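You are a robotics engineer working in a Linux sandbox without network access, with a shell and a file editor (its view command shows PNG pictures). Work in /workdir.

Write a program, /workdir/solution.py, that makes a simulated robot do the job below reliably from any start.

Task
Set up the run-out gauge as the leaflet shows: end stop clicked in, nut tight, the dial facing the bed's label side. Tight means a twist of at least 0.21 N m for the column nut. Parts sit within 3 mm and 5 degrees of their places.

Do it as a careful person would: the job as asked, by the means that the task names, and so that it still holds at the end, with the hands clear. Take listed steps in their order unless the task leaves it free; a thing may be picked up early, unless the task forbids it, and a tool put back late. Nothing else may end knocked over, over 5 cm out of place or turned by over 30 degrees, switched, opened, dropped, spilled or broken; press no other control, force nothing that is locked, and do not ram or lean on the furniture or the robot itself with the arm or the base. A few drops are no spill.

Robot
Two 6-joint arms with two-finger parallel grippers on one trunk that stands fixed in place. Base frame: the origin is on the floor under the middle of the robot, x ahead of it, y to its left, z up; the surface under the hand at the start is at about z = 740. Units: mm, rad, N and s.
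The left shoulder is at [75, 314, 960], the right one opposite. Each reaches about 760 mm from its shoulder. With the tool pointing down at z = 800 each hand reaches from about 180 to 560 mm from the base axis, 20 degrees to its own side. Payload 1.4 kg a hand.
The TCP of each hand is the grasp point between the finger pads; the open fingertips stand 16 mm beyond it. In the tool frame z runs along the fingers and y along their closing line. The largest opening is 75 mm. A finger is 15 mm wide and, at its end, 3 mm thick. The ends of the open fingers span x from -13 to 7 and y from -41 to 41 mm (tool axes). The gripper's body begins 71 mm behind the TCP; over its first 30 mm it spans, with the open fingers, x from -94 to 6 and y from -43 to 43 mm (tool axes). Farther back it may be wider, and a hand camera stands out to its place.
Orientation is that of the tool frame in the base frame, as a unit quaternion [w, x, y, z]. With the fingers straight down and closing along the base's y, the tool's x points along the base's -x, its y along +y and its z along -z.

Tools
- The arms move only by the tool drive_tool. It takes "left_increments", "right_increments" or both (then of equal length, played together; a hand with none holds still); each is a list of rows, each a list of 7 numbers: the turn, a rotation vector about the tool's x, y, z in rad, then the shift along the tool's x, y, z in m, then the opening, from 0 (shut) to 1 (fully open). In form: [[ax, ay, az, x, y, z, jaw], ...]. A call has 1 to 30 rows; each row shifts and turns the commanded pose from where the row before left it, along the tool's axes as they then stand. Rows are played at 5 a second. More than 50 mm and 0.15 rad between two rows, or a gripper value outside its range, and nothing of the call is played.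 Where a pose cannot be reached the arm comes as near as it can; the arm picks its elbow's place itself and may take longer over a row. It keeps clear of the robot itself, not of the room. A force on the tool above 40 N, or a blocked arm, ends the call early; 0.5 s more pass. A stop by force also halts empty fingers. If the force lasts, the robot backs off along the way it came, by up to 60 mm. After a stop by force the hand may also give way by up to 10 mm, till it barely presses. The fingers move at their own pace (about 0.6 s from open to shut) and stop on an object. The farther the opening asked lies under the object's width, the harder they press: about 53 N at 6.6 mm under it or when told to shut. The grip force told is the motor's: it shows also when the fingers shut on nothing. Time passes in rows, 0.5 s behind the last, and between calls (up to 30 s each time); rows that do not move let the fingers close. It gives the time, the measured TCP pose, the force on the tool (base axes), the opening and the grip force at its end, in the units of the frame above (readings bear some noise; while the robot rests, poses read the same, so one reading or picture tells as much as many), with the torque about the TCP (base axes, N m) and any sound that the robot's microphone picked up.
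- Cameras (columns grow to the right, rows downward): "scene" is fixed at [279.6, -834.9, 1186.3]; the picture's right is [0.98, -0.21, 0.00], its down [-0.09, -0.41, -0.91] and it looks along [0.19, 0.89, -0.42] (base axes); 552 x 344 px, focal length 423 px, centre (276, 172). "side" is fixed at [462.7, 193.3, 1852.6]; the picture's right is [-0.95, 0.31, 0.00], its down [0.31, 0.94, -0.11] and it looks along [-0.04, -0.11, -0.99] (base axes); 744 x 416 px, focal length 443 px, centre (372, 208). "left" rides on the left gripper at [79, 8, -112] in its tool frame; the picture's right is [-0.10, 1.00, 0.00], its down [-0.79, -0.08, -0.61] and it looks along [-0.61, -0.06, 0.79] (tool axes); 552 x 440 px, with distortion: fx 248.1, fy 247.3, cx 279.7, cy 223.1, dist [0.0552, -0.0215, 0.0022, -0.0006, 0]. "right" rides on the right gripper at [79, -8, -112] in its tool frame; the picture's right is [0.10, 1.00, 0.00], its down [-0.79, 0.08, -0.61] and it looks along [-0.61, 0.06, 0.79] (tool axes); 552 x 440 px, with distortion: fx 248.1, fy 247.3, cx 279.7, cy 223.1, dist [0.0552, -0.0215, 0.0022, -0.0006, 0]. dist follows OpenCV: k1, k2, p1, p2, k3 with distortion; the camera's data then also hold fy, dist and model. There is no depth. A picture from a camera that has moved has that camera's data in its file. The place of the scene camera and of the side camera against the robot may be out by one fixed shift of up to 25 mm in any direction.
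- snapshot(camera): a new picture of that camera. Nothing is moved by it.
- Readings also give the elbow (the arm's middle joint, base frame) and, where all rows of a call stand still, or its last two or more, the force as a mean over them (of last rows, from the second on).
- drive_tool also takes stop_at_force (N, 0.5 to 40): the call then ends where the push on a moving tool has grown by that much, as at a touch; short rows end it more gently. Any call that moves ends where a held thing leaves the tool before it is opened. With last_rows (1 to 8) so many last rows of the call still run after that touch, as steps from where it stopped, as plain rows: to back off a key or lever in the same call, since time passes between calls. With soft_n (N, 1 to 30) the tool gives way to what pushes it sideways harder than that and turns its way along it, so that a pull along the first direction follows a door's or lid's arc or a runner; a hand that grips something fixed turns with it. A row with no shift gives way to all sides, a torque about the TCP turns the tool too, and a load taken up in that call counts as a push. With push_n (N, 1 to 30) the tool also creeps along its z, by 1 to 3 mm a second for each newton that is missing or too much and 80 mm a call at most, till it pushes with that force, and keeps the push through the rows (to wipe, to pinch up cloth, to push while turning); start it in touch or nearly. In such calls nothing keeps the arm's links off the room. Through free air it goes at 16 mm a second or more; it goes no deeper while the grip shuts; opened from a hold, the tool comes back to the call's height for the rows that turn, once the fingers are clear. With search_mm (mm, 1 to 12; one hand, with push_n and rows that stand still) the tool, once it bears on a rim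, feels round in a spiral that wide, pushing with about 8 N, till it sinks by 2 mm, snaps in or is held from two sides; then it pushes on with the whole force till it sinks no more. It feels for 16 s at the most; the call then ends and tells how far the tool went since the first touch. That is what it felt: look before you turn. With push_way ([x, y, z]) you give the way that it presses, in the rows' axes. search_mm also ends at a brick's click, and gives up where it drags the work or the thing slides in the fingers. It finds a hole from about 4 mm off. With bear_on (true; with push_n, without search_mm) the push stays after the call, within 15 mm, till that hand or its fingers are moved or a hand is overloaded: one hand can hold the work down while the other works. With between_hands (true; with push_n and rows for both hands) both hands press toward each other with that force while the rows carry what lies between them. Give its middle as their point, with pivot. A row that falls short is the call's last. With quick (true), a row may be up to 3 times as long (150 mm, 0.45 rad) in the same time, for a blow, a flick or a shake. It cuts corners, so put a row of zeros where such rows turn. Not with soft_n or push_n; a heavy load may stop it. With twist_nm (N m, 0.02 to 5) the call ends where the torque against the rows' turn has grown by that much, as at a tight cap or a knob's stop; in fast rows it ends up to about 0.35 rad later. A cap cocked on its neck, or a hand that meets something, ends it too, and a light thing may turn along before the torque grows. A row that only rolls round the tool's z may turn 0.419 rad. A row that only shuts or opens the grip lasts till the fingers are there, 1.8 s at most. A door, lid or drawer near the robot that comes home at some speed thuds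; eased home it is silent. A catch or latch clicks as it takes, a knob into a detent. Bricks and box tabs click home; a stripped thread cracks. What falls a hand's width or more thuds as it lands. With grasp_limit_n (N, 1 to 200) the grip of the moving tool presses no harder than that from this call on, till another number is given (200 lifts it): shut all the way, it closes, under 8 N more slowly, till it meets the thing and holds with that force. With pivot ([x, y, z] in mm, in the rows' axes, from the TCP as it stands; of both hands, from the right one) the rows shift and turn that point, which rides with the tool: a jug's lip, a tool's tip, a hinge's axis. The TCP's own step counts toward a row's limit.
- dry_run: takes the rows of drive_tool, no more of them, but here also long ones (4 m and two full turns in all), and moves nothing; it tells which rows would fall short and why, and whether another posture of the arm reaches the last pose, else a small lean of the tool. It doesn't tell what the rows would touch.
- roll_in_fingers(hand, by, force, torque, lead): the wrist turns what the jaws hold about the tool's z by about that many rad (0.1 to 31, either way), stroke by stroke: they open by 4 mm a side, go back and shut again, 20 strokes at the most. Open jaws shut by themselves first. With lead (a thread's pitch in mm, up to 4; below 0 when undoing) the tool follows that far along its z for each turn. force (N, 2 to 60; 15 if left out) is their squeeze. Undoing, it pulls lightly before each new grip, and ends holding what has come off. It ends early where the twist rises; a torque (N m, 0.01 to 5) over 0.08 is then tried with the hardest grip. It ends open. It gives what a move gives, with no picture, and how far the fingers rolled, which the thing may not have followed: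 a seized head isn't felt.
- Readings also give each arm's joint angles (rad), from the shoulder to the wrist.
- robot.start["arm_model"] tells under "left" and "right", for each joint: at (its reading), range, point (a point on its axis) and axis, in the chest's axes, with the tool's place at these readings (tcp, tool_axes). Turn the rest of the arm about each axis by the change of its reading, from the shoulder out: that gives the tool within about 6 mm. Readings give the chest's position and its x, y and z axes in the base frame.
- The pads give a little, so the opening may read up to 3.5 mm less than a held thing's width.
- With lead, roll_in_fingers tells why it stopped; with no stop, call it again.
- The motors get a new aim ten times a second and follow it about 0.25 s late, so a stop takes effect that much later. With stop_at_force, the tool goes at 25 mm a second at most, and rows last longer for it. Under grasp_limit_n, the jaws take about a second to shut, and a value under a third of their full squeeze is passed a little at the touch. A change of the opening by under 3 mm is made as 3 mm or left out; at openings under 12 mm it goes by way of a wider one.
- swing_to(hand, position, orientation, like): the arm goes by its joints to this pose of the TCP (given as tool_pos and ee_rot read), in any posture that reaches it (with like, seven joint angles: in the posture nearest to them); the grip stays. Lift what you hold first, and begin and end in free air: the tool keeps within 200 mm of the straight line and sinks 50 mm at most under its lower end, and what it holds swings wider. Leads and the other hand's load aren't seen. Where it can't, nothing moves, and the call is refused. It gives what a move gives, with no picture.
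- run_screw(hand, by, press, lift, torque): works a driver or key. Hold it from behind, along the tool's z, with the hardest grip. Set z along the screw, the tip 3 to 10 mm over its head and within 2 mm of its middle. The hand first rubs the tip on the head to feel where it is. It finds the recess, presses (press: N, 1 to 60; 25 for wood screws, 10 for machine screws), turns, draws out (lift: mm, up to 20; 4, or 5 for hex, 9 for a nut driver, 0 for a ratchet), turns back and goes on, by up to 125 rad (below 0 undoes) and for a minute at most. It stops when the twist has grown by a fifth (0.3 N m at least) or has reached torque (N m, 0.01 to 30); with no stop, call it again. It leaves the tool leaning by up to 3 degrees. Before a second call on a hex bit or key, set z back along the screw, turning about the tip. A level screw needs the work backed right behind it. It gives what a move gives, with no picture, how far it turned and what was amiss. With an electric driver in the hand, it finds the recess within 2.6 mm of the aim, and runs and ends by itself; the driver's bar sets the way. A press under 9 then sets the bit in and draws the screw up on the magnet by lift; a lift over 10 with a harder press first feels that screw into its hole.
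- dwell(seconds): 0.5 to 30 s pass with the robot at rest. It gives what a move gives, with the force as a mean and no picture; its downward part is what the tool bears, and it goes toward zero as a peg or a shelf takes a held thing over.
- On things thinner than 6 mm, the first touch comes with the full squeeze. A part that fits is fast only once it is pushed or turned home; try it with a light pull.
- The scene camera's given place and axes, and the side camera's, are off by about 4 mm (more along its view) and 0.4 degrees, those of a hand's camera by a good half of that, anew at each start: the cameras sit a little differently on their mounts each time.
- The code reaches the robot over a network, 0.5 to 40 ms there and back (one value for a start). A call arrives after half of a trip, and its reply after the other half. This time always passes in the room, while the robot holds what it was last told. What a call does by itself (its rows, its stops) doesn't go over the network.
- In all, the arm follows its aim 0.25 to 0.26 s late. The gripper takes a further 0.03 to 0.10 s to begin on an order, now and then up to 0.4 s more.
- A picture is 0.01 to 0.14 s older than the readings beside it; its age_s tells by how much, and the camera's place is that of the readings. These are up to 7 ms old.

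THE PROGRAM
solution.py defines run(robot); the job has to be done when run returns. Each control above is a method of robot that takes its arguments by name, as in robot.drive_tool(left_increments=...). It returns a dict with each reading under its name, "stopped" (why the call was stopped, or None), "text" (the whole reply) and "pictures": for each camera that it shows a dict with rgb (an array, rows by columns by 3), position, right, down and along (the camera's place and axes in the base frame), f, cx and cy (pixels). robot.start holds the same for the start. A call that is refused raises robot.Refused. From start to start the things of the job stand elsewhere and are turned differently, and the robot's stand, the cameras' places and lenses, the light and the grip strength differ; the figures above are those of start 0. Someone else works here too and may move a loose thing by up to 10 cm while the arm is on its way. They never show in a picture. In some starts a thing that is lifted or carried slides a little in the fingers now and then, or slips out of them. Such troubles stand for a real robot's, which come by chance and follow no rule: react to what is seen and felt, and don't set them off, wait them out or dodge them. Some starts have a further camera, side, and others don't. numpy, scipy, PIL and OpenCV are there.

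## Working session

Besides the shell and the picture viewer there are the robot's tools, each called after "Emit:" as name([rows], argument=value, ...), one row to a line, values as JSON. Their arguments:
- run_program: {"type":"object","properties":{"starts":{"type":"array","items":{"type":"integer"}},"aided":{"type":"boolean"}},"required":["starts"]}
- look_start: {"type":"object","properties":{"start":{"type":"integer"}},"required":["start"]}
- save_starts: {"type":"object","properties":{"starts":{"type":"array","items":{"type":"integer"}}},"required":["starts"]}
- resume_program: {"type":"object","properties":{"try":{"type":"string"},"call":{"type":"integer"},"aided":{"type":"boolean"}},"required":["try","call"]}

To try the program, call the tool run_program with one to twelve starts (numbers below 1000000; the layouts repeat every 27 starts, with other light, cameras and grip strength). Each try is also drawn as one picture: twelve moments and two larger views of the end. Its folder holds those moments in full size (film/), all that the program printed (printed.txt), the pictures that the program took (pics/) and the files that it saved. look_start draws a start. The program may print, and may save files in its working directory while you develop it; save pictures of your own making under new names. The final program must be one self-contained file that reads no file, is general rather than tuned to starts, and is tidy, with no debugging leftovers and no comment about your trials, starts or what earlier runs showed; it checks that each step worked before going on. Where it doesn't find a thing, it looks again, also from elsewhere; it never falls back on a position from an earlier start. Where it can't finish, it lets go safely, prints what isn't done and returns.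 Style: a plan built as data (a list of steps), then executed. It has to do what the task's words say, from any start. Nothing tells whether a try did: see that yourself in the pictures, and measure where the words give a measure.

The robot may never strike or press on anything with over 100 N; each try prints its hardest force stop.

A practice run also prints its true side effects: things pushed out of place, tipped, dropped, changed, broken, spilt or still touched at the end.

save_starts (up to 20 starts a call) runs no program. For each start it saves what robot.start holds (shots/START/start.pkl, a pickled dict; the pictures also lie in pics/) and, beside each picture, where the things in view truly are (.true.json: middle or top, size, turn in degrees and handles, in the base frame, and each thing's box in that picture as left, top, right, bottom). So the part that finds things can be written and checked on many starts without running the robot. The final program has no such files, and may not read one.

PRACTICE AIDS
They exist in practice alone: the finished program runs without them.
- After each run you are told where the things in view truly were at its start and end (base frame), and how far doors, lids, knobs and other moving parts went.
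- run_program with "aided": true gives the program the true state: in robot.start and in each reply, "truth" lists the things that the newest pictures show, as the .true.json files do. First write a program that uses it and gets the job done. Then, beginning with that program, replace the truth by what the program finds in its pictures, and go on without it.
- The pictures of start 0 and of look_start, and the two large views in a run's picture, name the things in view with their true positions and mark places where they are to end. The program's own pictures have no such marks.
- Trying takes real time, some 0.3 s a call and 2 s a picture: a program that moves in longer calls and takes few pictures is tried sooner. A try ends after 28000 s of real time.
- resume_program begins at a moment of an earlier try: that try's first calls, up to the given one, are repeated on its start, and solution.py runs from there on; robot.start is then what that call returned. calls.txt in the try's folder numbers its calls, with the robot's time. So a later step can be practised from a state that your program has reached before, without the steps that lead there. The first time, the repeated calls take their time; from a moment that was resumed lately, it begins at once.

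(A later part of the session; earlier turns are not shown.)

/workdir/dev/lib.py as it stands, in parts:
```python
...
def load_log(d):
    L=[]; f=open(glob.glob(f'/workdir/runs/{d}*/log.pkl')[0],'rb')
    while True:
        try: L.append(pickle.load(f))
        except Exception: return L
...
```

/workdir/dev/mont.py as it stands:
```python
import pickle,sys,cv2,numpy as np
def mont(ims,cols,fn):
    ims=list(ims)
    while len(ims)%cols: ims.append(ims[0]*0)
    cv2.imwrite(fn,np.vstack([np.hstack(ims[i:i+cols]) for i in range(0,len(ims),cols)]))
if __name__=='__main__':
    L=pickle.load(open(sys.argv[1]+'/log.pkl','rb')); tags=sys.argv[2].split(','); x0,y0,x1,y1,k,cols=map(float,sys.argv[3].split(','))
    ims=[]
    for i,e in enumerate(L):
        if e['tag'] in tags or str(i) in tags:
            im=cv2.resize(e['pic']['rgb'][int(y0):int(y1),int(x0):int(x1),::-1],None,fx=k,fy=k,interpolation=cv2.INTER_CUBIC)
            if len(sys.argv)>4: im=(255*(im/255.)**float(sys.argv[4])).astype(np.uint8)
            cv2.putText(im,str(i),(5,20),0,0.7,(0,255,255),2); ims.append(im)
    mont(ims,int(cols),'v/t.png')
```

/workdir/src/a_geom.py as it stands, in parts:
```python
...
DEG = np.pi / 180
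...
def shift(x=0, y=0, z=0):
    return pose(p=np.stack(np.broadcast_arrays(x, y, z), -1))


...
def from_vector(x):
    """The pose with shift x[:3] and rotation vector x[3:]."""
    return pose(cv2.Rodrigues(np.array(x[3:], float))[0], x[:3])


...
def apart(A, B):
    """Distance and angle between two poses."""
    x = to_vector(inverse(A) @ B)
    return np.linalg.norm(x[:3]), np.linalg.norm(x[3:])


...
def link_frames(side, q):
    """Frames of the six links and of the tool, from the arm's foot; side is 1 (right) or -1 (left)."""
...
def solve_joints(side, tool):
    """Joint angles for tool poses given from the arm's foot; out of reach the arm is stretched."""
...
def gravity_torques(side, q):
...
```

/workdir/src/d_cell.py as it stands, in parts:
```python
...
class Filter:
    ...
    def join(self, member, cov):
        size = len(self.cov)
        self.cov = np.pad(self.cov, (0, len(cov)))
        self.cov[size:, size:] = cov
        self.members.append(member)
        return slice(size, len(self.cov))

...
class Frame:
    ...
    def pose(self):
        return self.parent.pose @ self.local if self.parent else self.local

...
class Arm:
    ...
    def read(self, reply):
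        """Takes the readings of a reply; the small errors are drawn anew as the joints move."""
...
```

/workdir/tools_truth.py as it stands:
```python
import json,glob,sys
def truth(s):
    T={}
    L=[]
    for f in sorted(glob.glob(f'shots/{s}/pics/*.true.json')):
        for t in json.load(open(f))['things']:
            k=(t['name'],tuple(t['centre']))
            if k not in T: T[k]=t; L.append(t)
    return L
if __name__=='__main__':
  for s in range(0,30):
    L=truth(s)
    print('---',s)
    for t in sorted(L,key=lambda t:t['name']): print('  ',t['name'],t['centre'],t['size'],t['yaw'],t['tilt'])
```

```bash
cd /workdir && cat dev/txt.py dev/ov.py dev/lib.py; awk '$1>=64' runs/031_start87/notes.txt | cut -c1-200
```

```text
exec(open('/workdir/dev/lib.py').read())
L=load_log(sys.argv[1])
for a in sys.argv[2:]:
  a=list(map(int,a.split('-')))
  for n in range(a[0],a[-1]+1):
    name,kw,r=L[n]
    if name!='drive_tool': continue
    h='left' if 'left_increments' in kw else 'right'
    print(n,h[0],len(kw[h+'_increments']),'t%.0f'%r['time'],np.round(r[h+'_tool_pos']),'F',np.round(r[h+'_contact_force']),'w',r[h+'_grip_width'],r['stopped'] or '',r.get('heard') or '')
import sys,glob,cv2,numpy as np
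sys.path.insert(0,'/workdir/dev'); from mont import mont
d=glob.glob(f'/workdir/runs/{sys.argv[1]}*')[0]; crop=[300,60,800,520]; k=1; cols=3; ims=[]
for a in sys.argv[2:]:
    if ',' in a: crop=list(map(int,a.split(',')))
    elif a[0]=='x': k=float(a[1:])
    elif a[0]=='c': cols=int(a[1:])
    else:
        im=cv2.imread(f'{d}/ov/{int(a):04d}.jpg')[crop[1]:crop[3],crop[0]:crop[2]]; im=cv2.resize(im,None,fx=k,fy=k,interpolation=cv2.INTER_AREA if k<1 else cv2.INTER_CUBIC); cv2.putText(im,a,(3,18),0,.6,(0,255,255),2); ims.append(im)
mont(ims,min(cols,len(ims)),'/workdir/v/t.png')
import sys,pickle,time,glob
for f in sorted(glob.glob('/workdir/src/[a-z]_*.py')): exec(compile(open(f).read(),f,'exec'))
sys.path.insert(0,'/workdir'); sys.path.insert(0,'/workdir/dev')
from tools_truth import truth
from mont import mont
np.set_printoptions(precision=2,suppress=True,linewidth=200)
class Fake:
    def __init__(s,n): s.start=pickle.load(open(f'/workdir/shots/{n}/start.pkl','rb'))
def truth_cell(n):
    cell=Cell(Fake(n)); N={'gauge bed':BED,'roller stand':STAND,'nylon roller holder':RACK,'nylon gauge holder':HOLDER,'dial arm':DIAL_ARM,'column nut':NUT,'small dial indicator':DIAL,'nylon bar rest':REST}
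    for t in truth(n):
        if t['name'] in N:
            k=N[t['name']]; M=shift(*t['centre'][:2])@turn(Z,t['yaw']*DEG)
            if k is DIAL: M=M@shift(y=-12)@DIAL.stands[1]@(turn(Z,np.pi) if n%27 in(19,22) else HERE)
            else: M=M@k.stands[0]
            th=cell.add(k,None,M); th.lost=False
            if k is RACK:
                for y in (-69,-23,23,69): cell.add(ROLLER,th,shift(0,y,35)@ALONG_X)
            if k is HOLDER: cell.add(COLUMN,th,shift(z=42)); cell.add(STOP,th,shift(-62,0,42))
            if k is REST: cell.add(BAR,th,shift(z=24.5)@ALONG_X)
    cell.fence_in(); return cell
exec(open('/workdir/dev/draw.py').read())
NAMES={'gauge bed':BED,'roller stand':STAND,'nylon roller holder':RACK,'nylon gauge holder':HOLDER,'dial arm':DIAL_ARM,'column nut':NUT,'small dial indicator':DIAL,'nylon bar rest':REST}
def load_log(d):
    L=[]; f=open(glob.glob(f'/workdir/runs/{d}*/log.pkl')[0],'rb')
    while True:
        try: L.append(pickle.load(f))
        except Exception: return L
def decode(r):
    r=dict(r)
    if r.get('pictures'): r['pictures']={c:{**p,'rgb':cv2.imdecode(p['rgb'],1)} for c,p in r['pictures'].items()}
    return r
class Start:
    def __init__(s,L): s.start=decode(L[0][2])
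def joint_log(d,h):
    """(index, rows, aim joints, measured joints, reply) for each drive call of hand h; the aim is integrated from the start"""
    L=load_log(d); side=-1 if h=='left' else 1; st=L[0][2]; foot=shift(*st['arm_model'][h]['point'][0][:2])@pose(p=st['chest position'])
    def meas(r):
        T=link_frames(side,np.delete(r[h+'_joint angles'],2))[-1]; T[:3,3]=r[h+'_tool_pos']-foot[:3,3]; return T
    C=meas(st); out=[]
    for i,(name,kw,r) in enumerate(L):
        if name=='drive_tool' and h+'_increments' in kw:
            rows=np.array(kw[h+'_increments'])
            for row in rows: C=C@from_vector(np.r_[row[3:6]*1000,row[:3]])
            out.append((i,rows,solve_joints(side,C),solve_joints(side,meas(r)),r))
    return out
  64    see l stand 0.82/0.91 d0.5
  64 held, off plan [-0.1 1.0 -1.3 -0.2 0.3 -0.2] opening 26.50
  64 carry fit 0.95
  65 >> DROP [498.0 151.0 845.7]
  67 TROUBLE fit the second stand the roller stand has slipped out of the fingers
  69 >> search
  71    see l rack 0.79/0.79 d1.8 rest 0.85/0.71 d1.5
  71 candidate [480.8 148.6 772.8] 0.42
  73    see l 
  73   pin [480.4 146.9 767.9] [93.2 83.6] True
  75    see l 
  75   pin [480.4 147.3 768.7] [92.2 83.6 89.4] True
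  75 pick roller stand left cost 11.98 tilt 8 w 41.00 at [480.4 147.3 768.7]
  78    see l stand 0.84/0.99 d1.8
  80    see l stand 0.84/0.96 d1.6
  82    see l stand 0.83/0.96 d0.4
  85    see l stand 0.78/0.96 d0.5
  88    see l stand 0.42/0.89 d3.5
  88 held, off plan [-0.3 -0.4 -0.1 0.1 0.0 -0.0] opening 40.80
  88 carry hand over 9.33
  88 >> hand_over
  89 miss left 12.30 2.24
  90    see l stand 0.48/0.91 d11.1
  93    see r stand 0.29/0.64 d6.2
  93 TROUBLE fit the second stand the roller stand is not where it was
  95 carry hand over 10.41
  95 >> hand_over
  98    see l stand 0.42/0.92 d10.8
 101    see r stand 0.32/0.67 d15.5
 101 TROUBLE fit the second stand the roller stand is not where it was
 103 carry set down 0.59
 103 >> set_down
 106 miss left 8.71 2.09
 107    see l stand 0.42/0.91 d9.4
 108 miss left 21.46 2.63
 109 TROUBLE fit the second stand the left hand has not got to where it was sent
 111 carry set down 0.63
 111 >> set_down
 112 miss left 6.60 1.19
 113    see l stand 0.40/0.95 d11.0
 114 miss left 19.20 1.30
 115 TROUBLE fit the second stand the left hand has not got to where it was sent
 117 carry set down 0.66
 117 >> set_down
 118 miss left 6.73 1.62
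 119    see l stand 0.46/0.97 d10.6
 120 miss left 19.04 2.13
 121 TROUBLE fit the second stand the left hand has not got to where it was sent
 121 GAVE UP the left hand has not got to where it was sent
 123 >> set_down
 124 miss left 4.57 1.01
 125    see l stand 0.46/0.96 d10.6
 126 miss left 18.74 1.17
 128 end real 266s
```

```bash
cd /workdir && python dev/ov.py 031_start87 75 85 88 90 93 107 c3 250,100,850,700 x0.7 && python dev/txt.py 031_start87 84-109
```

```text
84 l 1 t118 [488. 158. 778.] F [-4.  2. -1.] w 56.4  
86 l 2 t120 [489. 159. 778.] F [ 0.  1. -0.] w 40.5  
87 l 5 t121 [489. 160. 801.] F [ 0.  1. -2.] w 40.8  
89 l 19 t126 [406. -56. 963.] F [-0. -1. -1.] w 40.5  
91 r 2 t127 [ 237. -414.  994.] F [0. 0. 1.] w 73.8  
92 r 20 t132 [ 417. -102. 1013.] F [-1.  0. -1.] w 73.8  
94 l 2 t133 [405. -55. 958.] F [ 0. -0. -2.] w 40.5  
95 r 2 t134 [ 417. -103. 1013.] F [1. 0. 1.] w 73.8  
96 r 20 t139 [ 240. -417.  997.] F [1. 1. 0.] w 73.8  
97 l 2 t140 [411. -58. 973.] F [-0. -0. -2.] w 40.5  
99 r 2 t140 [ 240. -417.  997.] F [2. 0. 2.] w 73.8  
100 r 20 t145 [ 418. -104. 1025.] F [-4.  0. -2.] w 73.8  
102 l 2 t146 [410. -58. 972.] F [-1.  0. -0.] w 40.5  
103 r 2 t147 [ 419. -105. 1025.] F [ 1. -1.  1.] w 73.8  
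104 r 20 t152 [ 239. -416.  996.] F [1. 1. 1.] w 73.8  
105 l 30 t159 [504. 283. 912.] F [-5.  0. -2.] w 40.5  
106 l 7 t161 [450. 337. 804.] F [-2. -1.  0.] w 40.5  
108 l 4 t162 [451. 338. 803.] F [ 3. -2. 11.] w 40.5  
```

View /workdir/v/t.png

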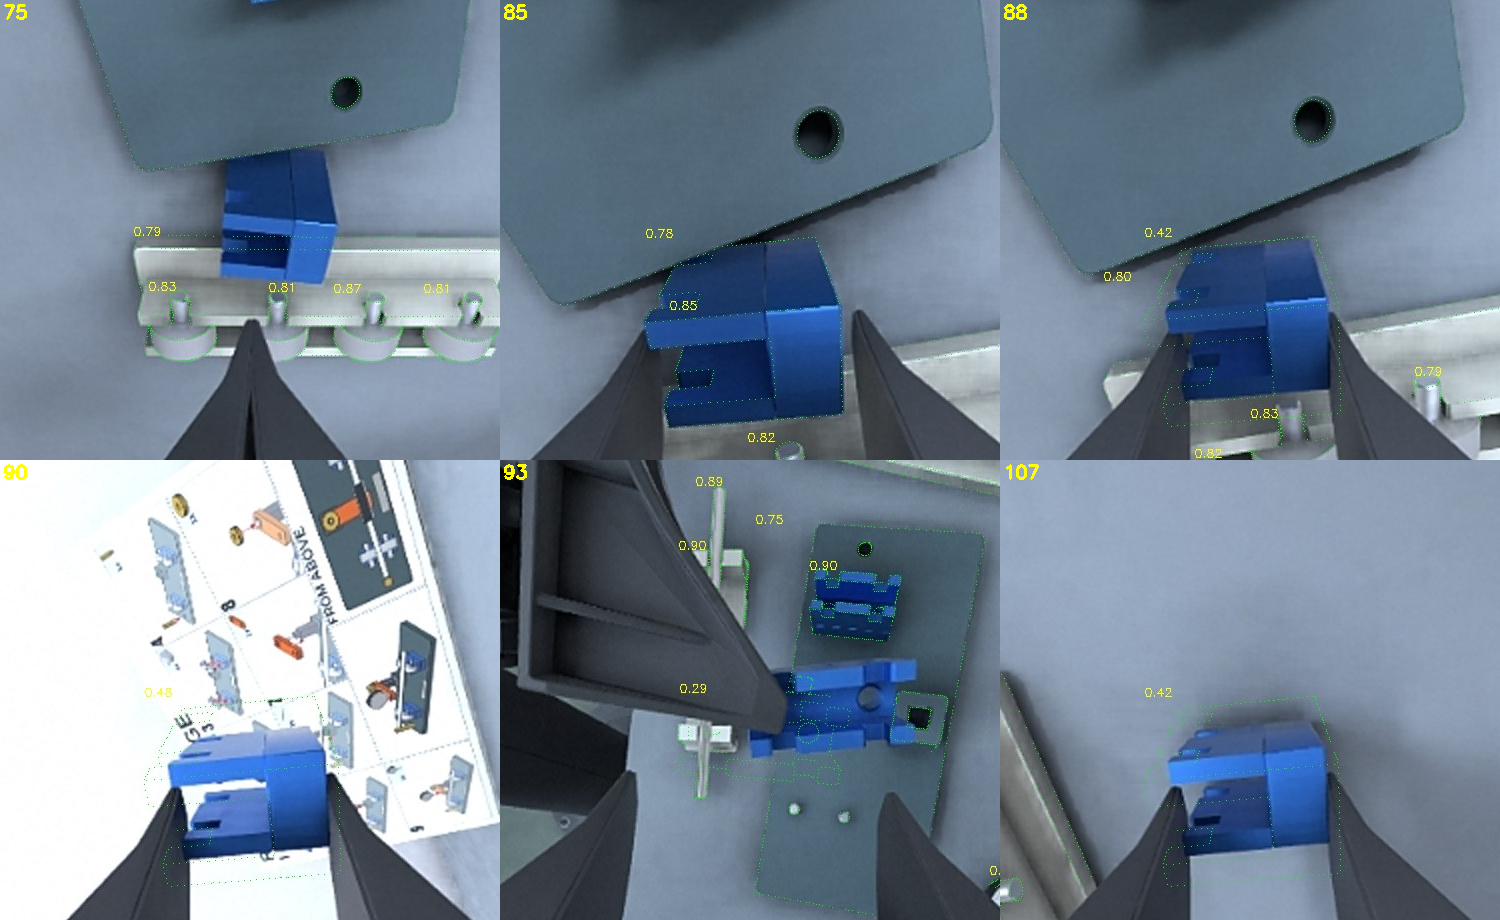

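```bash
cd /workdir && cat src/e_search.py; cat src/c_vision.py | sed -n 1,187p
```

```text
# -------------------------------------------------------------------------------------- fallen things

BREEDING = ((3, 4, 4, 3000), (3, 3, 3, 2000), (3, 3, 2.5, 1200), (1.5, 2, 2, 800), (1.5, 2, 1.5, 500),
            (1.5, 1, 1.2, 300), (1.5, 1, .8, 200), (.7, 1, .5, 120), (.7, 1, .3, 120))   # blur, stride, jitter, kept


class Sighting:
    """A view from a known place, with those of its edges and colours that may belong to a fallen thing."""

    def __init__(self, cell, arm, view, thing):
        self.arm, self.view, self.camera, self.kind = arm, view, arm.camera.pose, thing.kind
        self.blockers = cell.blockers(self.camera, arm, thing)
        self.colour = view.coloured(thing.kind.colours, arm.table_colour)
        new = np.pad(np.ones_like(self.colour[3:-3, 3:-3]), 3)
        for shape, M, grow in self.blockers:
            if grow > 0:
                view.erase(self.colour, shape, M)
                view.erase(new, shape, M)
            else:
                points = shape.contour(eye := inverse(M)[:3, 3])[0]
                Q = apply(M, points[~shape.hides(eye, points, -.35)])
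                new[tuple(view.project(Q[view.shows(Q)]).round().astype(int).T[::-1])] = 0
        edges = view.edge_field(.7) * cv2.erode(new, np.ones((3, 3)))[..., None]
        strength = np.linalg.norm(edges, axis=-1)
        edges /= 1 + (cv2.blur(strength, (71, 71))[..., None] / .3) ** 2   # print is crowded with edges
        self.edges = {s: cv2.GaussianBlur(edges, (0, 0), s) * float(np.hypot(1, s)) for s in (.7, 1.5, 3)}
        self.likely = (cv2.blur(strength, (15, 15)) > .06) * cv2.dilate(self.colour, np.ones((5, 5)))

    def worth(self, poses, inside, blur, stride):
        """How well the thing's edges, and the colour at points inside it, are borne out at each pose."""
        view, shape, M = self.view, self.kind.shape, inverse(self.camera) @ poses
        strokes, lengths = shape.sketches()
        side = ((inverse(M)[:, :3, 3] - shape.centre) @ ALL_ROUND.T).argmax(1)
        first, last = np.swapaxes(view.project(apply(M[:, None], strokes[side, :, ::stride])), 0, 1)
        (x, y), (a, b) = (last - first).T, view.read(self.edges[blur], first).T
        edges = ((a * (y * y - x * x) - 2 * b * x * y) / (x * x + y * y + 1e-9)).mean(0)
        colour = view.read(self.colour, view.project(apply(M, inside))).mean(1)
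        return edges * np.sqrt(lengths[side]) * np.minimum(.25 + colour, 1)

    def support(self, M, rng):
        """The share of the thing's edges that are found near a pose; nothing if too little of it shows."""
        result = fit(self.view, self.kind.shape, inverse(self.camera) @ M, spread(.7, .7, .7, 1, 1, 1), self.blockers, rng)
        if result and result.shown > .5 and Cell.colours_agree(self.arm, self.view, self.kind, result.pose, self.blockers):
            return result.found
        return 0


def relief(cell):
    """The height of the table and of the things on it, a pixel to the mm."""
    heights = np.full(np.ptp(ZONE, axis=0)[::-1], TABLE, 'f4')
    solids = [apply(t.pose, corners) for t in cell.things if t.known for corners in t.shape.corners]
    for corners in sorted(solids, key=lambda corners: corners[:, 2].max()):
        cv2.fillConvexPoly(heights, cv2.convexHull((corners[:, :2] - ZONE[0]).round().astype('i4')), corners[:, 2].max())
    return cv2.erode(heights, np.ones((5, 5)))


def tumbles(cell, kind, sightings, near, radius, skin, count=160000):
    """Random poses of a thing's middle near a point, most where the views hint at it, and resting on something."""
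    rng, ground, odds = cell.rng, relief(cell), 1
    spots = np.dstack([rng.normal(near[:2], radius / 2, (800, 800, 2)), TABLE + 3 + rng.exponential(30, (800, 800))])
    for s in sightings:
        odds = odds * (1e-3 + s.view.read(s.likely, s.view.project(apply(inverse(s.camera), spots))).astype(float))
    lean = Rotation.from_rotvec(rng.normal(0, .5, (count, 3)) * rng.integers(2, size=(count, 1))).as_matrix()
    rests = combine(spins(Z, 360), pose(np.array(kind.stands + kind.falls)[:, :3, :3]))
    poses = pose(lean, rng.choice(spots.reshape(-1, 3), count, p=odds.ravel() / odds.sum())) @ rng.choice(rests, count)
    for some in np.array_split(poses[count // 4:], count // 4000):
        points = apply(some, skin)
        some[:, 2, 3] += (View.read(ground, points[..., :2] - ZONE[0], cv2.INTER_NEAREST) - points[..., 2]).max(1)
    return poses


def likeliest(cell, kind, sightings, near, radius, seeds=np.zeros((0, 4, 4))):
    """Poses of a fallen thing near a point, bred from random ones to suit the views; best first, with their worth."""
    rng, shape = cell.rng, kind.shape
    skin = rng.permutation(shape.skin(min(shape.radius / 3, 10)))[:80] - shape.centre
    half, centred = (shape.high - shape.low) / 2, pose(p=-shape.centre)

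    def worth(some, *fineness):
        sunk = np.maximum(TABLE - 2 - (some[:, 2, :3] @ skin.T).min(1) - some[:, 2, 3], 0)
        astray = np.maximum((some[:, :2, 3] @ cell.field[:, :2].T + cell.field[:, 2]).max(1), 0)
        far = np.linalg.norm(some[:, :2, 3] - near[:2], axis=1)
        seen = np.mean([s.worth(some @ centred, shape.centre + .85 * skin[:16], *fineness) for s in sightings], 0)
        return seen / (1 + sunk / 10 + astray / 300 + (far / 400) ** 2 - .02 * some[:, 2, 2])

    def offspring(parents, jitter):
        x = .6 * jitter * rng.standard_t(2, (len(parents), 6)) * (rng.random((len(parents), 6)) < .6)
        turns = Rotation.from_rotvec(1.5 * x[:, 3:] / np.sqrt(half @ half - half ** 2)).as_matrix()
        leaps = rng.choice(combine(centred, kind.twins, inverse(centred), spins(Z, 2), FLIP), len(x))
        leaps[rng.random(len(x)) < .8] = HERE
        return parents @ pose(turns, x[:, :3] * np.maximum(half / 30, 1)) @ leaps

    poses = tumbles(cell, kind, sightings, near, radius, skin)
    for blur, stride, jitter, most in BREEDING:
        poses, taken, kept = np.r_[poses, seeds @ inverse(centred)], Counter(), []
        worths = np.concatenate([worth(some, blur, stride) for some in np.array_split(poses, len(poses) // 1000 + 1)])
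        for k in np.argsort(-worths)[:30000]:
            taken[patch := tuple(poses[k, :2, 3] // (radius / 6))] += 1
            if taken[patch] <= most / 12 and len(kept) < most:
                kept.append(k)
        poses = np.r_[poses[kept], offspring(np.repeat(poses[kept], 12, 0), jitter)]
    return poses[:len(kept)] @ centred, worths[kept]

# --------------------------------------------------------------------------------------------- vision

COLOURS = {   # bounds on brightness, red over green and blue over green, as logarithms against the table
    'teal': ((-1.3, -.05), (-.7, -.1), (-.2, .12)),
    'blue': ((-2., .4), (-2., -.15), (.22, 2.)),
    'orange': ((-1.5, .5), (.5, 2.), (-3., -.3)),
    'brass': ((-1., .7), (.08, .5), (-3., -.42)),
    'cream': ((-.3, 1.), (-.02, .2), (-.4, -.075)),
    'white': ((.22, 2.), (-.1, .2), (-.25, .1)),
    'dark': ((-4., -.5), (-.12, .3), (-.3, .25)),
    'steel': ((-.6, 1.), (-.03, .25), (-.2, .1)),
}


class View:
    """A picture and its lens."""

    def __init__(self, picture):
        self.image = picture['rgb'].astype('f4')
        self.f = np.array([picture['f'], picture.get('fy', picture['f'])])
        self.centre = np.array([picture['cx'], picture['cy']])
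        self.lens = np.array(picture.get('dist', np.zeros(5)), float)
        self.size = np.array(self.image.shape[1::-1])
        self._fields = None

    def project(self, points):
        p = np.clip(points[..., :2] / np.maximum(points[..., 2:], 5), -1.6, 1.6)
        x, y, k = p[..., 0], p[..., 1], self.lens
        r = x * x + y * y
        scale = 1 + r * (k[0] + r * k[1])
        return np.stack([x * scale + 2 * k[2] * x * y + k[3] * (r + 2 * x * x),
                         y * scale + k[2] * (r + 2 * y * y) + 2 * k[3] * x * y], -1) * self.f + self.centre

    def shows(self, points):
        pixels = self.project(points)
        return (points[..., 2] > 20) & ((pixels > 3) & (pixels < self.size - 4)).all(-1)

    def motion(self, M, points):
        """How the pixels of a body's points move with its pose M: points by 2 by 6."""
        Q = apply(M, points)
        J = np.stack([self.project(Q + .05 * d) - self.project(Q - .05 * d) for d in M[:3, :3].T], -1) * 10
        return np.concatenate([J, np.cross(points[:, None], J)], -1)

    def normals(self, M, points, tangents):
        """Pixels of edge points, the edges' normals there, and their pixels per mm."""
        pixels = self.project(apply(M, points))
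        along = self.project(apply(M, points + .1 * tangents)) - pixels
        length = np.maximum(np.linalg.norm(along, axis=1), 1e-9)
        return pixels, along[:, ::-1] * [1, -1] / length[:, None], length * 10

    @staticmethod
    def read(image, pixels, method=cv2.INTER_LINEAR):
        return cv2.remap(image, pixels.astype('f4'), None, method, borderMode=cv2.BORDER_REPLICATE)

    def nearest_edges(self, pixels, normals, reach, sigma):
        """Offsets along the normals to the likeliest colour steps, and how clear each step is."""
        t, along = np.arange(-reach - 2, reach + 2.1, .5), normals[:, ::-1] * [-1, 1]
        line = pixels[:, None] + normals[:, None] * t[:, None]
        profile = sum(self.read(self.image, line + k * along[:, None], cv2.INTER_CUBIC) for k in (-1.5, -.5, .5, 1.5))
        step = (profile[:, 3:-1] - profile[:, 1:-3]) / 8 + (profile[:, 4:] - profile[:, :-4]) / 16
        grey = step.mean(-1)
        step = np.sqrt(grey ** 2 + 1.5 * ((step - grey[..., None]) ** 2).sum(-1))
        a, b, c = step[:, :-2], step[:, 1:-1], step[:, 2:]
        offsets = t[3:-3] + np.clip(.25 * (a - c) / np.minimum(a - 2 * b + c, -1e-6), -.5, .5)
        b = np.where((b >= a) & (b > c) & (b > 2), b, 0)
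        best = np.arange(len(b)), (b / (b + 12) * np.exp(-.5 * (offsets / max(1.5 * sigma, 1)) ** 2)).argmax(1)
        return offsets[best], b[best] ** 2 / (b[best] ** 2 + 4 ** 2)

    def edge_field(self, blur):
        """Thin edges as vectors of twice their angle, blurred."""
        if self._fields is None:
            image = cv2.GaussianBlur(self.image, (0, 0), .7)
            grey = image.mean(-1, keepdims=True)
            image = np.dstack([grey, 1.2 * (image - grey)])
            gx, gy = cv2.Sobel(image, -1, 1, 0) / 8, cv2.Sobel(image, -1, 0, 1) / 8
            field = np.dstack([(gx * gx - gy * gy).sum(-1), 2 * (gx * gy).sum(-1)])
            power = np.linalg.norm(field, axis=-1) + 1e-6
            ridge = np.maximum(np.sqrt(power) - cv2.GaussianBlur(np.sqrt(power), (0, 0), 2), 0) ** 2
            field *= (ridge / (ridge + 4) / power)[..., None]
            self._fields = {s: cv2.GaussianBlur(field, (0, 0), s) * float(np.hypot(1, s)) for s in (.7, 1.5, 3)}
        return self._fields[blur]

    def coloured(self, names, table):
        """1 where the picture has one of the named colours, given the table's colour."""
        r, g, b = np.moveaxis(np.log((cv2.GaussianBlur(self.image, (0, 0), .8) + 4) / (table + 4)), -1, 0)
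        tones = np.dstack([g, r - g, b - g])
        bounds = [np.transpose(COLOURS[name]) for name in names]
        return np.any([((tones > low) & (tones < high)).all(-1) for low, high in bounds], 0).astype('f4')

    def erase(self, mask, shape, M):
        """Clears a shape's silhouette in a mask."""
        for corners in shape.corners:
            Q = apply(M, corners)
            if Q[:, 2].min() > 20:
                cv2.fillConvexPoly(mask, cv2.convexHull(self.project(Q).round().astype('i4')), 0)


def unhidden(points, blockers):
    """Which points (camera frame) no blocker hides; a blocker is a shape, its pose and a margin."""
    free, rays = np.ones(len(points), bool), unit(points)
    for shape, M, grow in blockers:
        centre = M[:3, :3] @ shape.centre + M[:3, 3]
        ahead = rays @ centre
        near = np.flatnonzero(free & (centre @ centre - np.maximum(ahead, 0) ** 2 < (shape.radius + 5) ** 2))
        if len(near):
            back = inverse(M)
            free[near] = ~shape.hides(back[:3, 3], apply(back, points[near]), grow)
    return free


def visible_edges(view, shape, M, blockers, rng):
    """Edge points and tangents that the view should show, their weights, and their share of all."""
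    eye = inverse(M)[:3, 3]
    points, tangents = shape.contour(eye)
    scale = view.normals(M, points, tangents)[2]
    weights = np.minimum(scale * shape.step / 1.5, 1) * (scale * np.linalg.norm(eye - points, axis=1) > .25 * view.f[0])
    keep = np.flatnonzero(rng.random(len(points)) < weights * min(1, 700 / (weights.sum() + 1)))
    keep = keep[~shape.hides(eye, points[keep], -.35)]
    Q = apply(M, points[keep])
    shown = view.shows(Q) & unhidden(Q, blockers)
    return points[keep[shown]], tangents[keep[shown]], shown.sum() / max(len(keep), 1)


def search(view, M, points, tangents, cov, rng):
    """The change of pose, drawn from cov, that best lays the edge points on the picture's edges."""
    some = rng.permutation(len(points))[:200]
    pixels, n, _ = view.normals(M, points[some], tangents[some])
    wanted = np.c_[n[:, 0] ** 2 - n[:, 1] ** 2, 2 * n[:, 0] * n[:, 1]].astype('f4').ravel() / len(n)
    values, vectors = np.linalg.eigh(cov)
    modes = vectors * np.sqrt(np.maximum(values, 0))
    moves = (view.motion(M, points[some]) @ modes).reshape(-1, 6)
    _, sizes, order = np.linalg.svd(moves, full_matrices=False)
    sizes = sizes / np.sqrt(len(n)) + 1e-9
    moves, modes = (moves @ order.T).astype('f4'), modes @ order.T
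    z = rng.standard_normal((int(np.clip(40 * np.prod(np.maximum(sizes, 1)), 200, 3000)), 6)) * 1.2 * (sizes > .4)
    z[0] = 0
    for blur, jitter, keep in ((3, 0, 30), (3, 2, 25), (1.5, 1.5, 20), (1.5, 1, 15), (.7, .7, 10), (.7, .4, 1)):
        if jitter:
            z = np.r_[z, np.repeat(z, 12, 0) + rng.standard_normal((12 * len(z), 6)) * np.minimum(jitter / sizes, .5)]
        found = view.read(view.edge_field(blur), (z.astype('f4') @ moves.T).reshape(len(z), -1, 2) + pixels.astype('f4'))
        z = z[np.argsort(.004 * (z * z).sum(1) - found.reshape(len(z), -1) @ wanted)[:keep]]
    return modes @ z[0]


@dataclass
class Fit:
    """A pose in the camera's frame, with the curvature and the slope of the evidence for it."""
    pose: np.ndarray
    weight: np.ndarray
    pull: np.ndarray
    found: float   # share of the expected edges that were found, in the worst direction
    shown: float   # share of the edges that nothing hides
    surprise: float   # how many deviations it lies from the prior pose
    points: np.ndarray
    trust: np.ndarray

    def evidence(self, low, high):
        """How much the edges within a box speak for this pose."""
        return (self.trust - .15)[((self.points > low) & (self.points < high)).all(1)].sum()


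def fit(view, shape, prior, cov, blockers, rng):
    """Fits a shape near a prior pose to the view; None if too little of it is in sight."""
    M = prior
    points, tangents, shown = visible_edges(view, shape, M, blockers, rng)
    if len(points) >= 20:
        J = view.motion(M, points)
        if np.einsum('nij,jk,nik->n', J, cov, J).mean() > .8:
            M = M @ from_vector(search(view, M, points, tangents, cov, rng))
            points, tangents, shown = visible_edges(view, shape, M, blockers, rng)
    if len(points) < 20:
        return None
    for reach, sigma in ((3, 1.3), (2.5, 1.), (2, .8), (2, .7), (2, .7)):
        pixels, normals, _ = view.normals(M, points, tangents)
        offsets, clear = view.nearest_edges(pixels, normals, reach, sigma)
        trust = clear / (1 + (offsets / sigma) ** 2) ** 2
        J = np.einsum('ni,nij->nj', normals, view.motion(M, points))
        w = trust / (.3 ** 2 * (1 + trust.sum() / 40))
        weight, pull, gone = J.T @ (J * w[:, None]), J.T @ (w * offsets), to_vector(inverse(prior) @ M)
        step = np.linalg.solve(np.eye(6) + cov @ weight, cov @ (pull + weight @ gone)) - gone
        M, pull = M @ from_vector(step), pull - weight @ step
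    floor, trust = 4 * np.eye(2), clear / (1 + offsets ** 4)
    found = np.linalg.solve(normals.T @ normals + floor, normals.T @ (normals * trust[:, None]) + floor * trust.mean())
    surprise = np.sqrt(gone @ np.linalg.solve(cov + spread(.3, .3, .3, .5, .5, .5), gone))
    return Fit(M, weight, pull, np.linalg.eigvals(found).real.min(), shown, surprise, points, trust)
```

```bash
cd /workdir && awk '$1>=284 && $1<=432' runs/031_start90/notes.txt | cut -c1-130 | grep -v "see l *$" | awk '/ see /{printf "%s:%s%s ", $1,$5,$6; next} {print}'
```

```text
 284 press 6 [-5.1 1.4 5.1] [-1.2 0.3 -0.2 -0.1 -0.1 0.2] 
 285 press 10 [0.2 0.3 10.8] [-1.9 1.0 1.1 -0.3 -0.1 0.2] 
 286 press 14 [-3.0 0.0 16.3] [1.1 1.2 1.6 -0.5 0.6 0.1] snap
289:0.74/0.77d0.4  289 confirm 1.07 0.21 [0.8] [-0.1 0.0 1.1 -0.1 -0.2 0.2]
 289 == state 9 call 289 real 580s
 289 ## step 9 fit the column
 289 pick column right cost 3.26 tilt 46 w 19.00 at [558.4 -310.1 807.6]
293:0.70/0.80d1.2 297:0.76/0.78d1.0 300:0.85/0.77d0.7 302:0.82/0.71d0.8 305:0.71/0.91d4.4  305 held, off plan [0.3 -4.8 -0.6 1.3 -0.1 0.5] opening 18.60
 305 carry set down 1.39
 305 >> set_down
 306 miss right 16.98 2.78
 307 TROUBLE fit the column the right hand has not got to where it was sent
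 310 carry set down 1.43
 310 >> set_down
 311 miss right 13.82 2.18
312:0.81/0.90d2.8  313 miss right 7.05 0.76
 317 miss right 6.33 1.98
318:0.77/1.00d1.4  318 pick column right cost 3.29 tilt 45 w 19.00 at [446.6 -296.9 793.0]
 320 miss right 5.88 1.39
321:0.69/1.00d0.4 324:0.69/1.00d0.8 327:0.77/1.00d0.8 330:0.68/0.93d0.4 333:0.77/0.84d2.8  333 held, off plan [0.1 -0.7 -0.4 1.5 -0.4 1.8] opening 18.60
 333 carry set down 1.43
 333 >> set_down
 334 miss right 8.48 1.46
335:0.72/0.83d0.2  336 miss right 5.13 1.05
 340 miss right 7.29 1.43
341:0.69/1.00d2.7  341 pick column right cost 3.30 tilt 45 w 19.00 at [440.8 -300.1 793.0]
 343 miss right 5.46 1.09
344:0.69/1.00d0.6 346:0.71/1.00d0.6 348:0.71/1.00d0.2 351:0.72/0.94d0.6 354:0.80/0.83d2.8  354 held, off plan [-0.3 -0.8 0.4 1.5 0.5 0.9] opening 18.60
 354 carry set down 1.43
 354 >> set_down
 355 miss right 8.97 1.27
356:0.79/0.85d0.8  357 miss right 4.28 1.00
 361 miss right 5.44 0.95
362:0.74/1.00d1.7  362 pick column right cost 3.30 tilt 45 w 19.00 at [441.5 -300.7 793.0]
365:0.59/1.00d0.3 368:0.72/1.00d0.3  369 miss right 4.34 0.62
371:0.72/1.00d0.6  372 miss right 4.80 0.63
375:0.70/0.94d0.2 378:0.77/0.84d2.7  378 held, off plan [-0.5 -1.0 0.2 1.6 0.7 0.5] opening 18.60
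 378 carry set down 1.42
 378 >> set_down
 379 miss right 5.44 1.29
380:0.78/0.84d0.3  381 miss right 7.87 1.57
 385 miss right 6.06 1.63
386:0.71/1.00d1.5  386 pick column right cost 3.30 tilt 45 w 19.00 at [440.4 -302.2 793.0]
 388 miss right 4.99 0.97
389:0.71/1.00d0.8 391:0.75/1.00d0.4 394:0.78/1.00d0.8 397:0.76/0.93d0.6 400:0.76/0.83d1.7  400 held, off plan [-0.5 0.2 0.9 1.2 0.6 0.9] opening 18.60
 400 carry set down 1.44
 400 >> set_down
 401 miss right 5.54 1.49
402:0.77/0.83d0.8  403 miss right 7.83 1.70
 407 miss right 5.61 1.46
408:0.73/1.00d0.9  408 pick column right cost 3.30 tilt 45 w 19.00 at [442.4 -301.8 793.0]
 410 miss right 5.29 1.17
411:0.69/1.00d0.7 413:0.75/1.00d1.0 416:0.75/1.00d0.3 419:0.75/0.93d0.6 422:0.77/0.82d2.4  422 held, off plan [-0.6 -0.7 0.9 1.5 0.9 0.9] opening 18.60
 422 carry set down 1.43
 422 >> set_down
 423 miss right 6.79 1.29
424:0.74/0.85d0.7  425 miss right 8.90 1.84
 429 miss right 6.35 1.48
430:0.77/1.00d1.2  430 TROUBLE fit the column the column cannot be brought to its place
 432 pick column right cost 3.31 tilt 45 w 19.00 at [441.0 -300.2 793.0]
```

```bash
cd /workdir && sed -n 95,161p src/a_geom.py; cat > dev/v1.py <<'E'
exec(open('/workdir/dev/lib.py').read())
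L=load_log(sys.argv[1])
a,b=map(int,sys.argv[2].split('-'))
for n in range(a,b+1):
    name,kw,r=L[n]
    if name=='snapshot': continue
    h=kw.get('hand') or ('left' if 'left_increments' in kw else 'right')
    w=' | '.join(l for l in r['text'].split('\n') if not l.startswith(('left','right','chest','time','stops so')))[:200]
    print(n,name[:5],h[0],len(kw.get(h+'_increments',[])),np.round(np.delete(r[h+'_joint angles'],2)/DEG,1),np.round(r[h+'_tool_pos']),np.round(r[h+'_contact_force']),w)
E
python dev/v1.py 031_start90 283-321
```

```text
def between(A, B, count):
    """Poses on the straight way from A (left out) to B."""
    x = to_vector(inverse(A) @ B)
    return np.array([A @ from_vector(x * k / count) for k in range(1, count + 1)])


def spread(*sd):
    """Covariance of a pose from deviations in mm (three) and degrees (three)."""
    return np.diag((np.array(sd) * [1, 1, 1, DEG, DEG, DEG]) ** 2)


# ----------------------------------------------------------------------------------------- kinematics

DOWN = turn(Y, np.pi)
WRIST = np.array([-44, 0, -166.3, 1])
UPPER_ARM, FOREARM, FOREARM_BEND = 264, np.hypot(245, 60), np.arctan2(60, 245)
JOINT_LOW = np.array([-2.58, -1.53, 0.52, -1.53, 0.04, -2.05])
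JOINT_HIGH = np.array([3.01, 2.05, 2.86, 1.53, 3.10, 2.05])


def link_frames(side, q):
    """Frames of the six links and of the tool, from the arm's foot; side is 1 (right) or -1 (left)."""
    q = np.moveaxis(q, -1, 0)
    steps = [turn(Z, side * q[0]), shift(20) @ turn(Y, q[1]), shift(z=UPPER_ARM) @ turn(Y, q[2] - np.pi / 2),
             shift(245, 0, 60) @ turn(Y, q[3] - np.pi / 2), shift(z=-74) @ turn(X, side * (np.pi / 2 - q[4])),
             turn(Z, -side * q[5]), shift(WRIST[0], 0, WRIST[2]) @ DOWN]
    frames = steps[:1]
    for step in steps[1:]:
        frames.append(frames[-1] @ step)
    return frames


def solve_joints(side, tool):
    """Joint angles for tool poses given from the arm's foot; out of reach the arm is stretched."""
    w = tool @ WRIST
    heading = np.arctan2(w[..., 1], w[..., 0])
    E = turn(Z, -heading) @ tool @ DOWN
    pitch = np.arctan2(E[..., 0, 2], E[..., 2, 2])
    r, z = np.hypot(w[..., 0], w[..., 1]) - 20 + 74 * np.sin(pitch), w[..., 2] + 74 * np.cos(pitch)
    bend = np.arccos(np.clip((r * r + z * z - UPPER_ARM ** 2 - FOREARM ** 2) / (2 * UPPER_ARM * FOREARM), -1, 1))
    shoulder = np.arctan2(r, z) - np.arctan2(FOREARM * np.sin(bend), UPPER_ARM + FOREARM * np.cos(bend))
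    elbow = bend + FOREARM_BEND
    return np.stack([side * heading, shoulder, elbow, pitch - shoulder - elbow + np.pi,
                     np.pi / 2 + side * np.arcsin(np.clip(E[..., 1, 2], -1, 1)),
                     -side * np.arctan2(E[..., 1, 0], E[..., 1, 1])], -1)


def joint_axes(side, frames):
    """The joints' axes as twists, one a column."""
    axes = [side * frames[0][:3, 2], *(F[:3, 1] for F in frames[1:4]), -side * frames[4][:3, 0],
            -side * frames[5][:3, 2]]
    return np.vstack([np.cross([F[:3, 3] for F in frames[:6]], axes).T, np.transpose(axes)])


LINK_MASSES = ((1, 1.3, (0, 0, 132)), (2, 1., (125, 0, 55)), (3, .45, (0, 0, -55)), (4, .4, (0, 0, -35)),
               (6, .7, (-40, 0, -90)))


def gravity_torques(side, q):
    frames = link_frames(side, q)
    axes, torques = joint_axes(side, frames), np.zeros(6)
    for link, mass, centre in LINK_MASSES:
        weight, at = -Z * mass * 9.81, (frames[link] @ [*centre, 1])[:3]
        torques[:link + 1] += (np.r_[weight, np.cross(at, weight)] @ axes)[:link + 1] / 1000
    return torques

283 drive l 4 [14.2 58.7 49.7 60.8 87.1 -4.6] [542. 173. 832.] [ 1. -0.  2.] 
284 drive l 4 [14.3 58.9 49.6 61.1 87.3 -4.7] [541. 173. 831.] [-5.  1.  5.] 
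285 drive l 4 [14.3 59.3 49.  61.3 87.5 -4.7] [542. 174. 830.] [ 0.  0. 11.] 
286 drive l 4 [14.4 59.4 49.2 61.7 87.7 -4.6] [540. 174. 829.] [-3.  0. 16.] heard: snap
287 drive l 9 [14.4 59.4 48.5 62.  87.6 -4.5] [541. 173. 831.] [-2.  1.  1.] 
288 drive l 5 [14.3 60.2 39.4 70.6 87.6 -4.5] [542. 174. 865.] [-7.  1. -1.] 
290 drive l 19 [-31.8 -16.8 116.5  69.3  80.4 -29.7] [237. 402. 986.] [ 0. -0.  1.] 
291 drive r 2 [-27.  -19.9 118.8  68.2  82.3 -29.5] [ 237. -390.  986.] [ 1. -0.  0.] 
292 drive r 13 [  6.1  20.6 115.7   0.4 105.3  12.2] [ 518. -286.  870.] [-2. -0.  0.] 
294 drive r 6 [  5.2  28.2 112.9  -4.8 105.   11.9] [ 540. -291.  839.] [-1. -0.  0.] 
295 drive r 1 [  4.8  28.1 112.3  -4.2 104.7  11.6] [ 541. -294.  841.] [ 0.  1. -1.] 
296 drive r 1 [  5.   27.8 113.   -4.3 104.7  11.6] [ 537. -292.  840.] [ 1. -0. -0.] 
298 drive r 3 [  4.6  31.3 110.4  -5.1 104.5  11.4] [ 549. -294.  829.] [-2. -1.  0.] 
299 drive r 1 [  4.1  31.2 110.5  -5.  104.   11.3] [ 548. -297.  828.] [2. 0. 0.] 
301 drive r 3 [  3.7  34.2 107.9  -5.5 103.7  11.1] [ 559. -299.  819.] [-3.  0.  2.] 
303 drive r 2 [  3.7  34.2 107.9  -5.8 103.7  10.9] [ 560. -299.  820.] [-1.  0.  0.] 
304 drive r 8 [  3.6  29.7 105.5   3.4 103.4  11. ] [ 552. -299.  851.] [-2.  0. -3.] 
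306 drive r 27 [57.8 53.8 69.8 15.4 88.3 -3.9] [376. 204. 820.] [ 0. -0. -1.] 
307 swing r 0 [57.7 54.2 70.1 16.5 88.3 -3.9] [372. 198. 812.] [ 1.  2. -2.] 
308 drive l 2 [-31.5 -16.7 116.4  69.3  80.5 -29.4] [237. 401. 986.] [-0.  0.  1.] 
309 drive r 2 [57.7 54.3 70.1 16.5 88.3 -3.9] [372. 198. 811.] [ 0. -0. -1.] 
310 drive r 6 [57.6 52.2 68.2 21.4 88.2 -3.9] [371. 194. 833.] [ 1.  2. -3.] 
311 drive r 23 [ 11.6  18.9 127.9   4.6 121.2  40.9] [ 436. -285.  818.] [ 0.  0. -2.] 
313 drive r 2 [ 11.3  21.2 128.7   1.1 121.8  40.4] [ 438. -289.  806.] [ 0.  0. -1.] 
314 drive r 3 [ 11.   21.9 129.1  -2.5 122.   39.7] [ 446. -290.  806.] [-0.  1.  2.] 
315 drive r 3 [ 10.9  21.9 129.1  -2.9 121.5  39.5] [ 448. -290.  806.] [ 0. -0.  0.] 
316 drive r 2 [ 11.1  21.9 129.1  -2.9 122.   39.7] [ 448. -290.  807.] [ 1. -0.  0.] 
317 drive r 5 [ 14.1  14.7 131.    2.1 123.4  42.9] [ 434. -275.  835.] [ 1. -0. -1.] 
319 drive r 2 [ 14.1  14.8 131.    2.1 123.4  42.9] [ 434. -275.  835.] [-0. -0. -1.] 
320 drive r 3 [ 19.1  10.1 129.1  12.4 127.4  46.4] [ 418. -256.  861.] [ 0. -1. -0.] 
```

```bash
cd /workdir && cat > dev/v2.py <<'E'
exec(open('/workdir/dev/lib.py').read())
def series(run,h):
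    L=load_log(run); side=-1 if h=='left' else 1; st=L[0][2]; foot=shift(*st['arm_model'][h]['point'][0][:2])@pose(p=st['chest position'])
    def meas(r):
        T=link_frames(side,np.delete(r[h+'_joint angles'],2))[-1]; T[:3,3]=r[h+'_tool_pos']-foot[:3,3]; return T
    def quat(r):
        w,x,y,z=r[h+'_ee_rot']; return pose(Rotation.from_quat([x,y,z,w]).as_matrix(),r[h+'_tool_pos']-foot[:3,3])
    C=quat(st); out=[]; last=solve_joints(side,C)
    for i,(name,kw,r) in enumerate(L):
        flag=''
        if name=='swing_to' and kw['hand']==h:
            w,x,y,z=kw['orientation']; C=pose(Rotation.from_quat([x,y,z,w]).as_matrix(),kw['position']-foot[:3,3]); flag='SWING'
        elif name=='drive_tool' and h+'_increments' in kw:
            rows=np.array(kw[h+'_increments'])
            for row in rows: C=C@from_vector(np.r_[row[3:6]*1000,row[:3]])
            if r['stopped'] or 'out of reach' in r['text']: C=quat(r); flag='STOP '+str(r['stopped'])[:60]
        else: continue
        q=solve_joints(side,meas(r)); c=solve_joints(side,C)
        out.append((i,q,c,gravity_torques(side,q),apart(C,quat(r)),np.abs(q-last).max(),flag,apart(meas(r),quat(r))[1])); last=q
    return out
if __name__=='__main__':
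  a,b=map(int,sys.argv[3].split('-'))
  for i,q,c,tau,d,mv,flag,e in series(sys.argv[1],sys.argv[2]):
    if a<=i<=b and (mv>.25 or flag): print(i,np.round(q/DEG),'err',np.round((q-c)/DEG,1),'tau',np.round(tau[1:],1),'%.1f %.1f'%(d[0],d[1]/DEG),flag)
E
python dev/v2.py 031_start90 right 0-450
```

```text
3 [-30. -20. 117.  69.  82. -29.] err [ 0.2  0.4 -0.5 -0.1  0.3  0.2] tau [2.6 5.5 0.4 0.1 0. ] 2.8 0.3 
13 [-15.   5. 103.  72.  90. -15.] err [ 0.1 -0.3  0.4 -0.3 -0.3  0.2] tau [ 5.8  5.1 -0.  -0.  -0. ] 1.7 0.3 
15 [-4. 33. 65. 73. 89. -8.] err [-0.3 -0.2 -0.1  0.2  0.1 -0.4] tau [9.9 5.3 0.2 0.  0. ] 3.5 0.2 
17 [25. 45. 45. 81. 91.  7.] err [-0.1 -1.   1.4 -0.7 -0.4  0.1] tau [11.1  5.2  0.2 -0.   0. ] 2.5 0.6 
19 [34. 18. 88. 75. 90. 10.] err [-0.1  0.6 -0.4  0.1  0.3 -0.2] tau [ 7.6  5.1 -0.   0.   0. ] 2.4 0.4 
21 [-27. -21. 119.  69.  83. -30.] err [ 0.7 -0.3  0.3 -0.   0.6  0.7] tau [2.5 5.5 0.4 0.1 0. ] 1.8 0.4 
36 [19. 48. 86.  7. 40.  4.] err [-0.   0.  -0.5  0.8  0.5 -0.4] tau [11.7  5.5  0.9  0.4 -0. ] 1.9 0.5 
49 [-28. -20. 119.  69.  83. -31.] err [ 0.1  0.3 -0.2 -0.3 -0.2 -0.3] tau [2.6 5.5 0.3 0.1 0. ] 2.7 0.5 
64 [  1.  45.  89.  29.  32. -22.] err [-0.1 -0.2  0.1  0.1  0.4 -0.2] tau [10.8  5.   0.4  0.5 -0. ] 1.7 0.5 
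77 [-27. -20. 118.  69.  83. -30.] err [ 0.2  0.2 -0.4 -0.  -0.2  0.2] tau [2.6 5.4 0.3 0.1 0. ] 2.4 0.4 
92 [ 29.  29. 113. -18.  63. -20.] err [-0.1 -0.4  0.2  0.6  0.2 -0.1] tau [9.6 5.5 1.3 0.2 0. ] 2.6 0.3 
105 [-27. -19. 118.  70.  83. -29.] err [ 0.4  0.3 -0.2 -0.2 -0.4  0.3] tau [2.7 5.4 0.3 0.1 0. ] 3.1 0.5 
122 [ 32.  25. 121. -21.  66. -18.] err [ 0.  -0.5 -0.2  0.8  0.5 -0.1] tau [8.8 5.4 1.3 0.1 0. ] 2.9 0.6 
136 [-27. -20. 118.  70.  83. -30.] err [ 0.3 -0.   0.3 -0.2 -0.1  0.2] tau [2.6 5.5 0.3 0.1 0. ] 2.1 0.3 
180 [  1.  28. 107.  33.  12.  51.] err [ 0.1 -0.5  0.7 -0.9  0.5  0.4] tau [ 8.6  4.7  0.2  0.6 -0. ] 1.8 0.5 
182 [  6.  28. 114.  10.  13.  69.] err [-0.2 -0.3 -0.3  1.1 -0.2 -1. ] tau [ 8.6  4.8  0.5  0.6 -0. ] 2.8 0.6 
197 [ 31.  62.  44.  55. 105.  30.] err [-0.1  0.1  0.5  0.3 -0.4  0.2] tau [13.   5.7  0.5 -0.2  0. ] 4.8 1.0 
212 [-27. -20. 118.  69.  83. -30.] err [ 0.   0.3 -0.  -0.4  0.3 -0.1] tau [2.6 5.5 0.3 0.1 0. ] 2.2 0.3 
229 [  7.  16. 131. -12.  46. -11.] err [-0.1 -0.4  0.   0.3  0.3 -0.3] tau [ 7.3  5.   1.1  0.3 -0. ] 2.2 0.5 
244 [ 21.  29. 102.  12. 130.  37.] err [-0.3 -0.6  1.2 -1.  -0.6 -0.8] tau [ 9.6  5.6  0.9 -0.3  0. ] 2.5 0.5 
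255 [45. 66. 48. 16. 92.  0.] err [ 0.3 -0.3  1.1  1.   0.1  0.1] tau [14.   6.4  1.3 -0.   0. ] 10.6 1.8 
268 [45. 56. 70. -1. 93.  0.] err [-0.1  0.4  0.5 -0.5  0.  -0.3] tau [13.1  6.2  1.4 -0.   0. ] 7.2 0.5 
271 [-27. -20. 119.  68.  82. -29.] err [ 0.4  0.2 -0.4 -0.2  0.2  0.1] tau [ 2.7  5.5  0.4  0.1 -0. ] 2.8 0.4 
292 [  6.  21. 116.   0. 105.  12.] err [-0.3 -0.1  0.3  0.2 -0.4 -0.7] tau [ 8.5  5.6  1.1 -0.1  0. ] 3.2 0.7 
306 [58. 54. 70. 15. 88. -4.] err [ 0.   0.6  0.3  1.8 -0.2 -0.3] tau [12.7  6.   1.1  0.   0. ] 15.2 2.7 
307 [58. 54. 70. 16. 88. -4.] err [ 0.   0.4  0.3  1.2  0.1 -0. ] tau [12.7  6.   1.1  0.   0. ] 10.4 1.8 SWING
311 [ 12.  19. 128.   5. 121.  41.] err [ 0.4  1.  -0.4  2.  -0.7  0.3] tau [ 7.4  4.7  0.8 -0.3  0. ] 11.4 2.6 
434 [-17.  11. 127.  18.  50. -59.] err [-0.  -0.1  0.2 -0.3  0.3  0. ] tau [6.6 4.9 0.6 0.4 0. ] 1.0 0.4 
```

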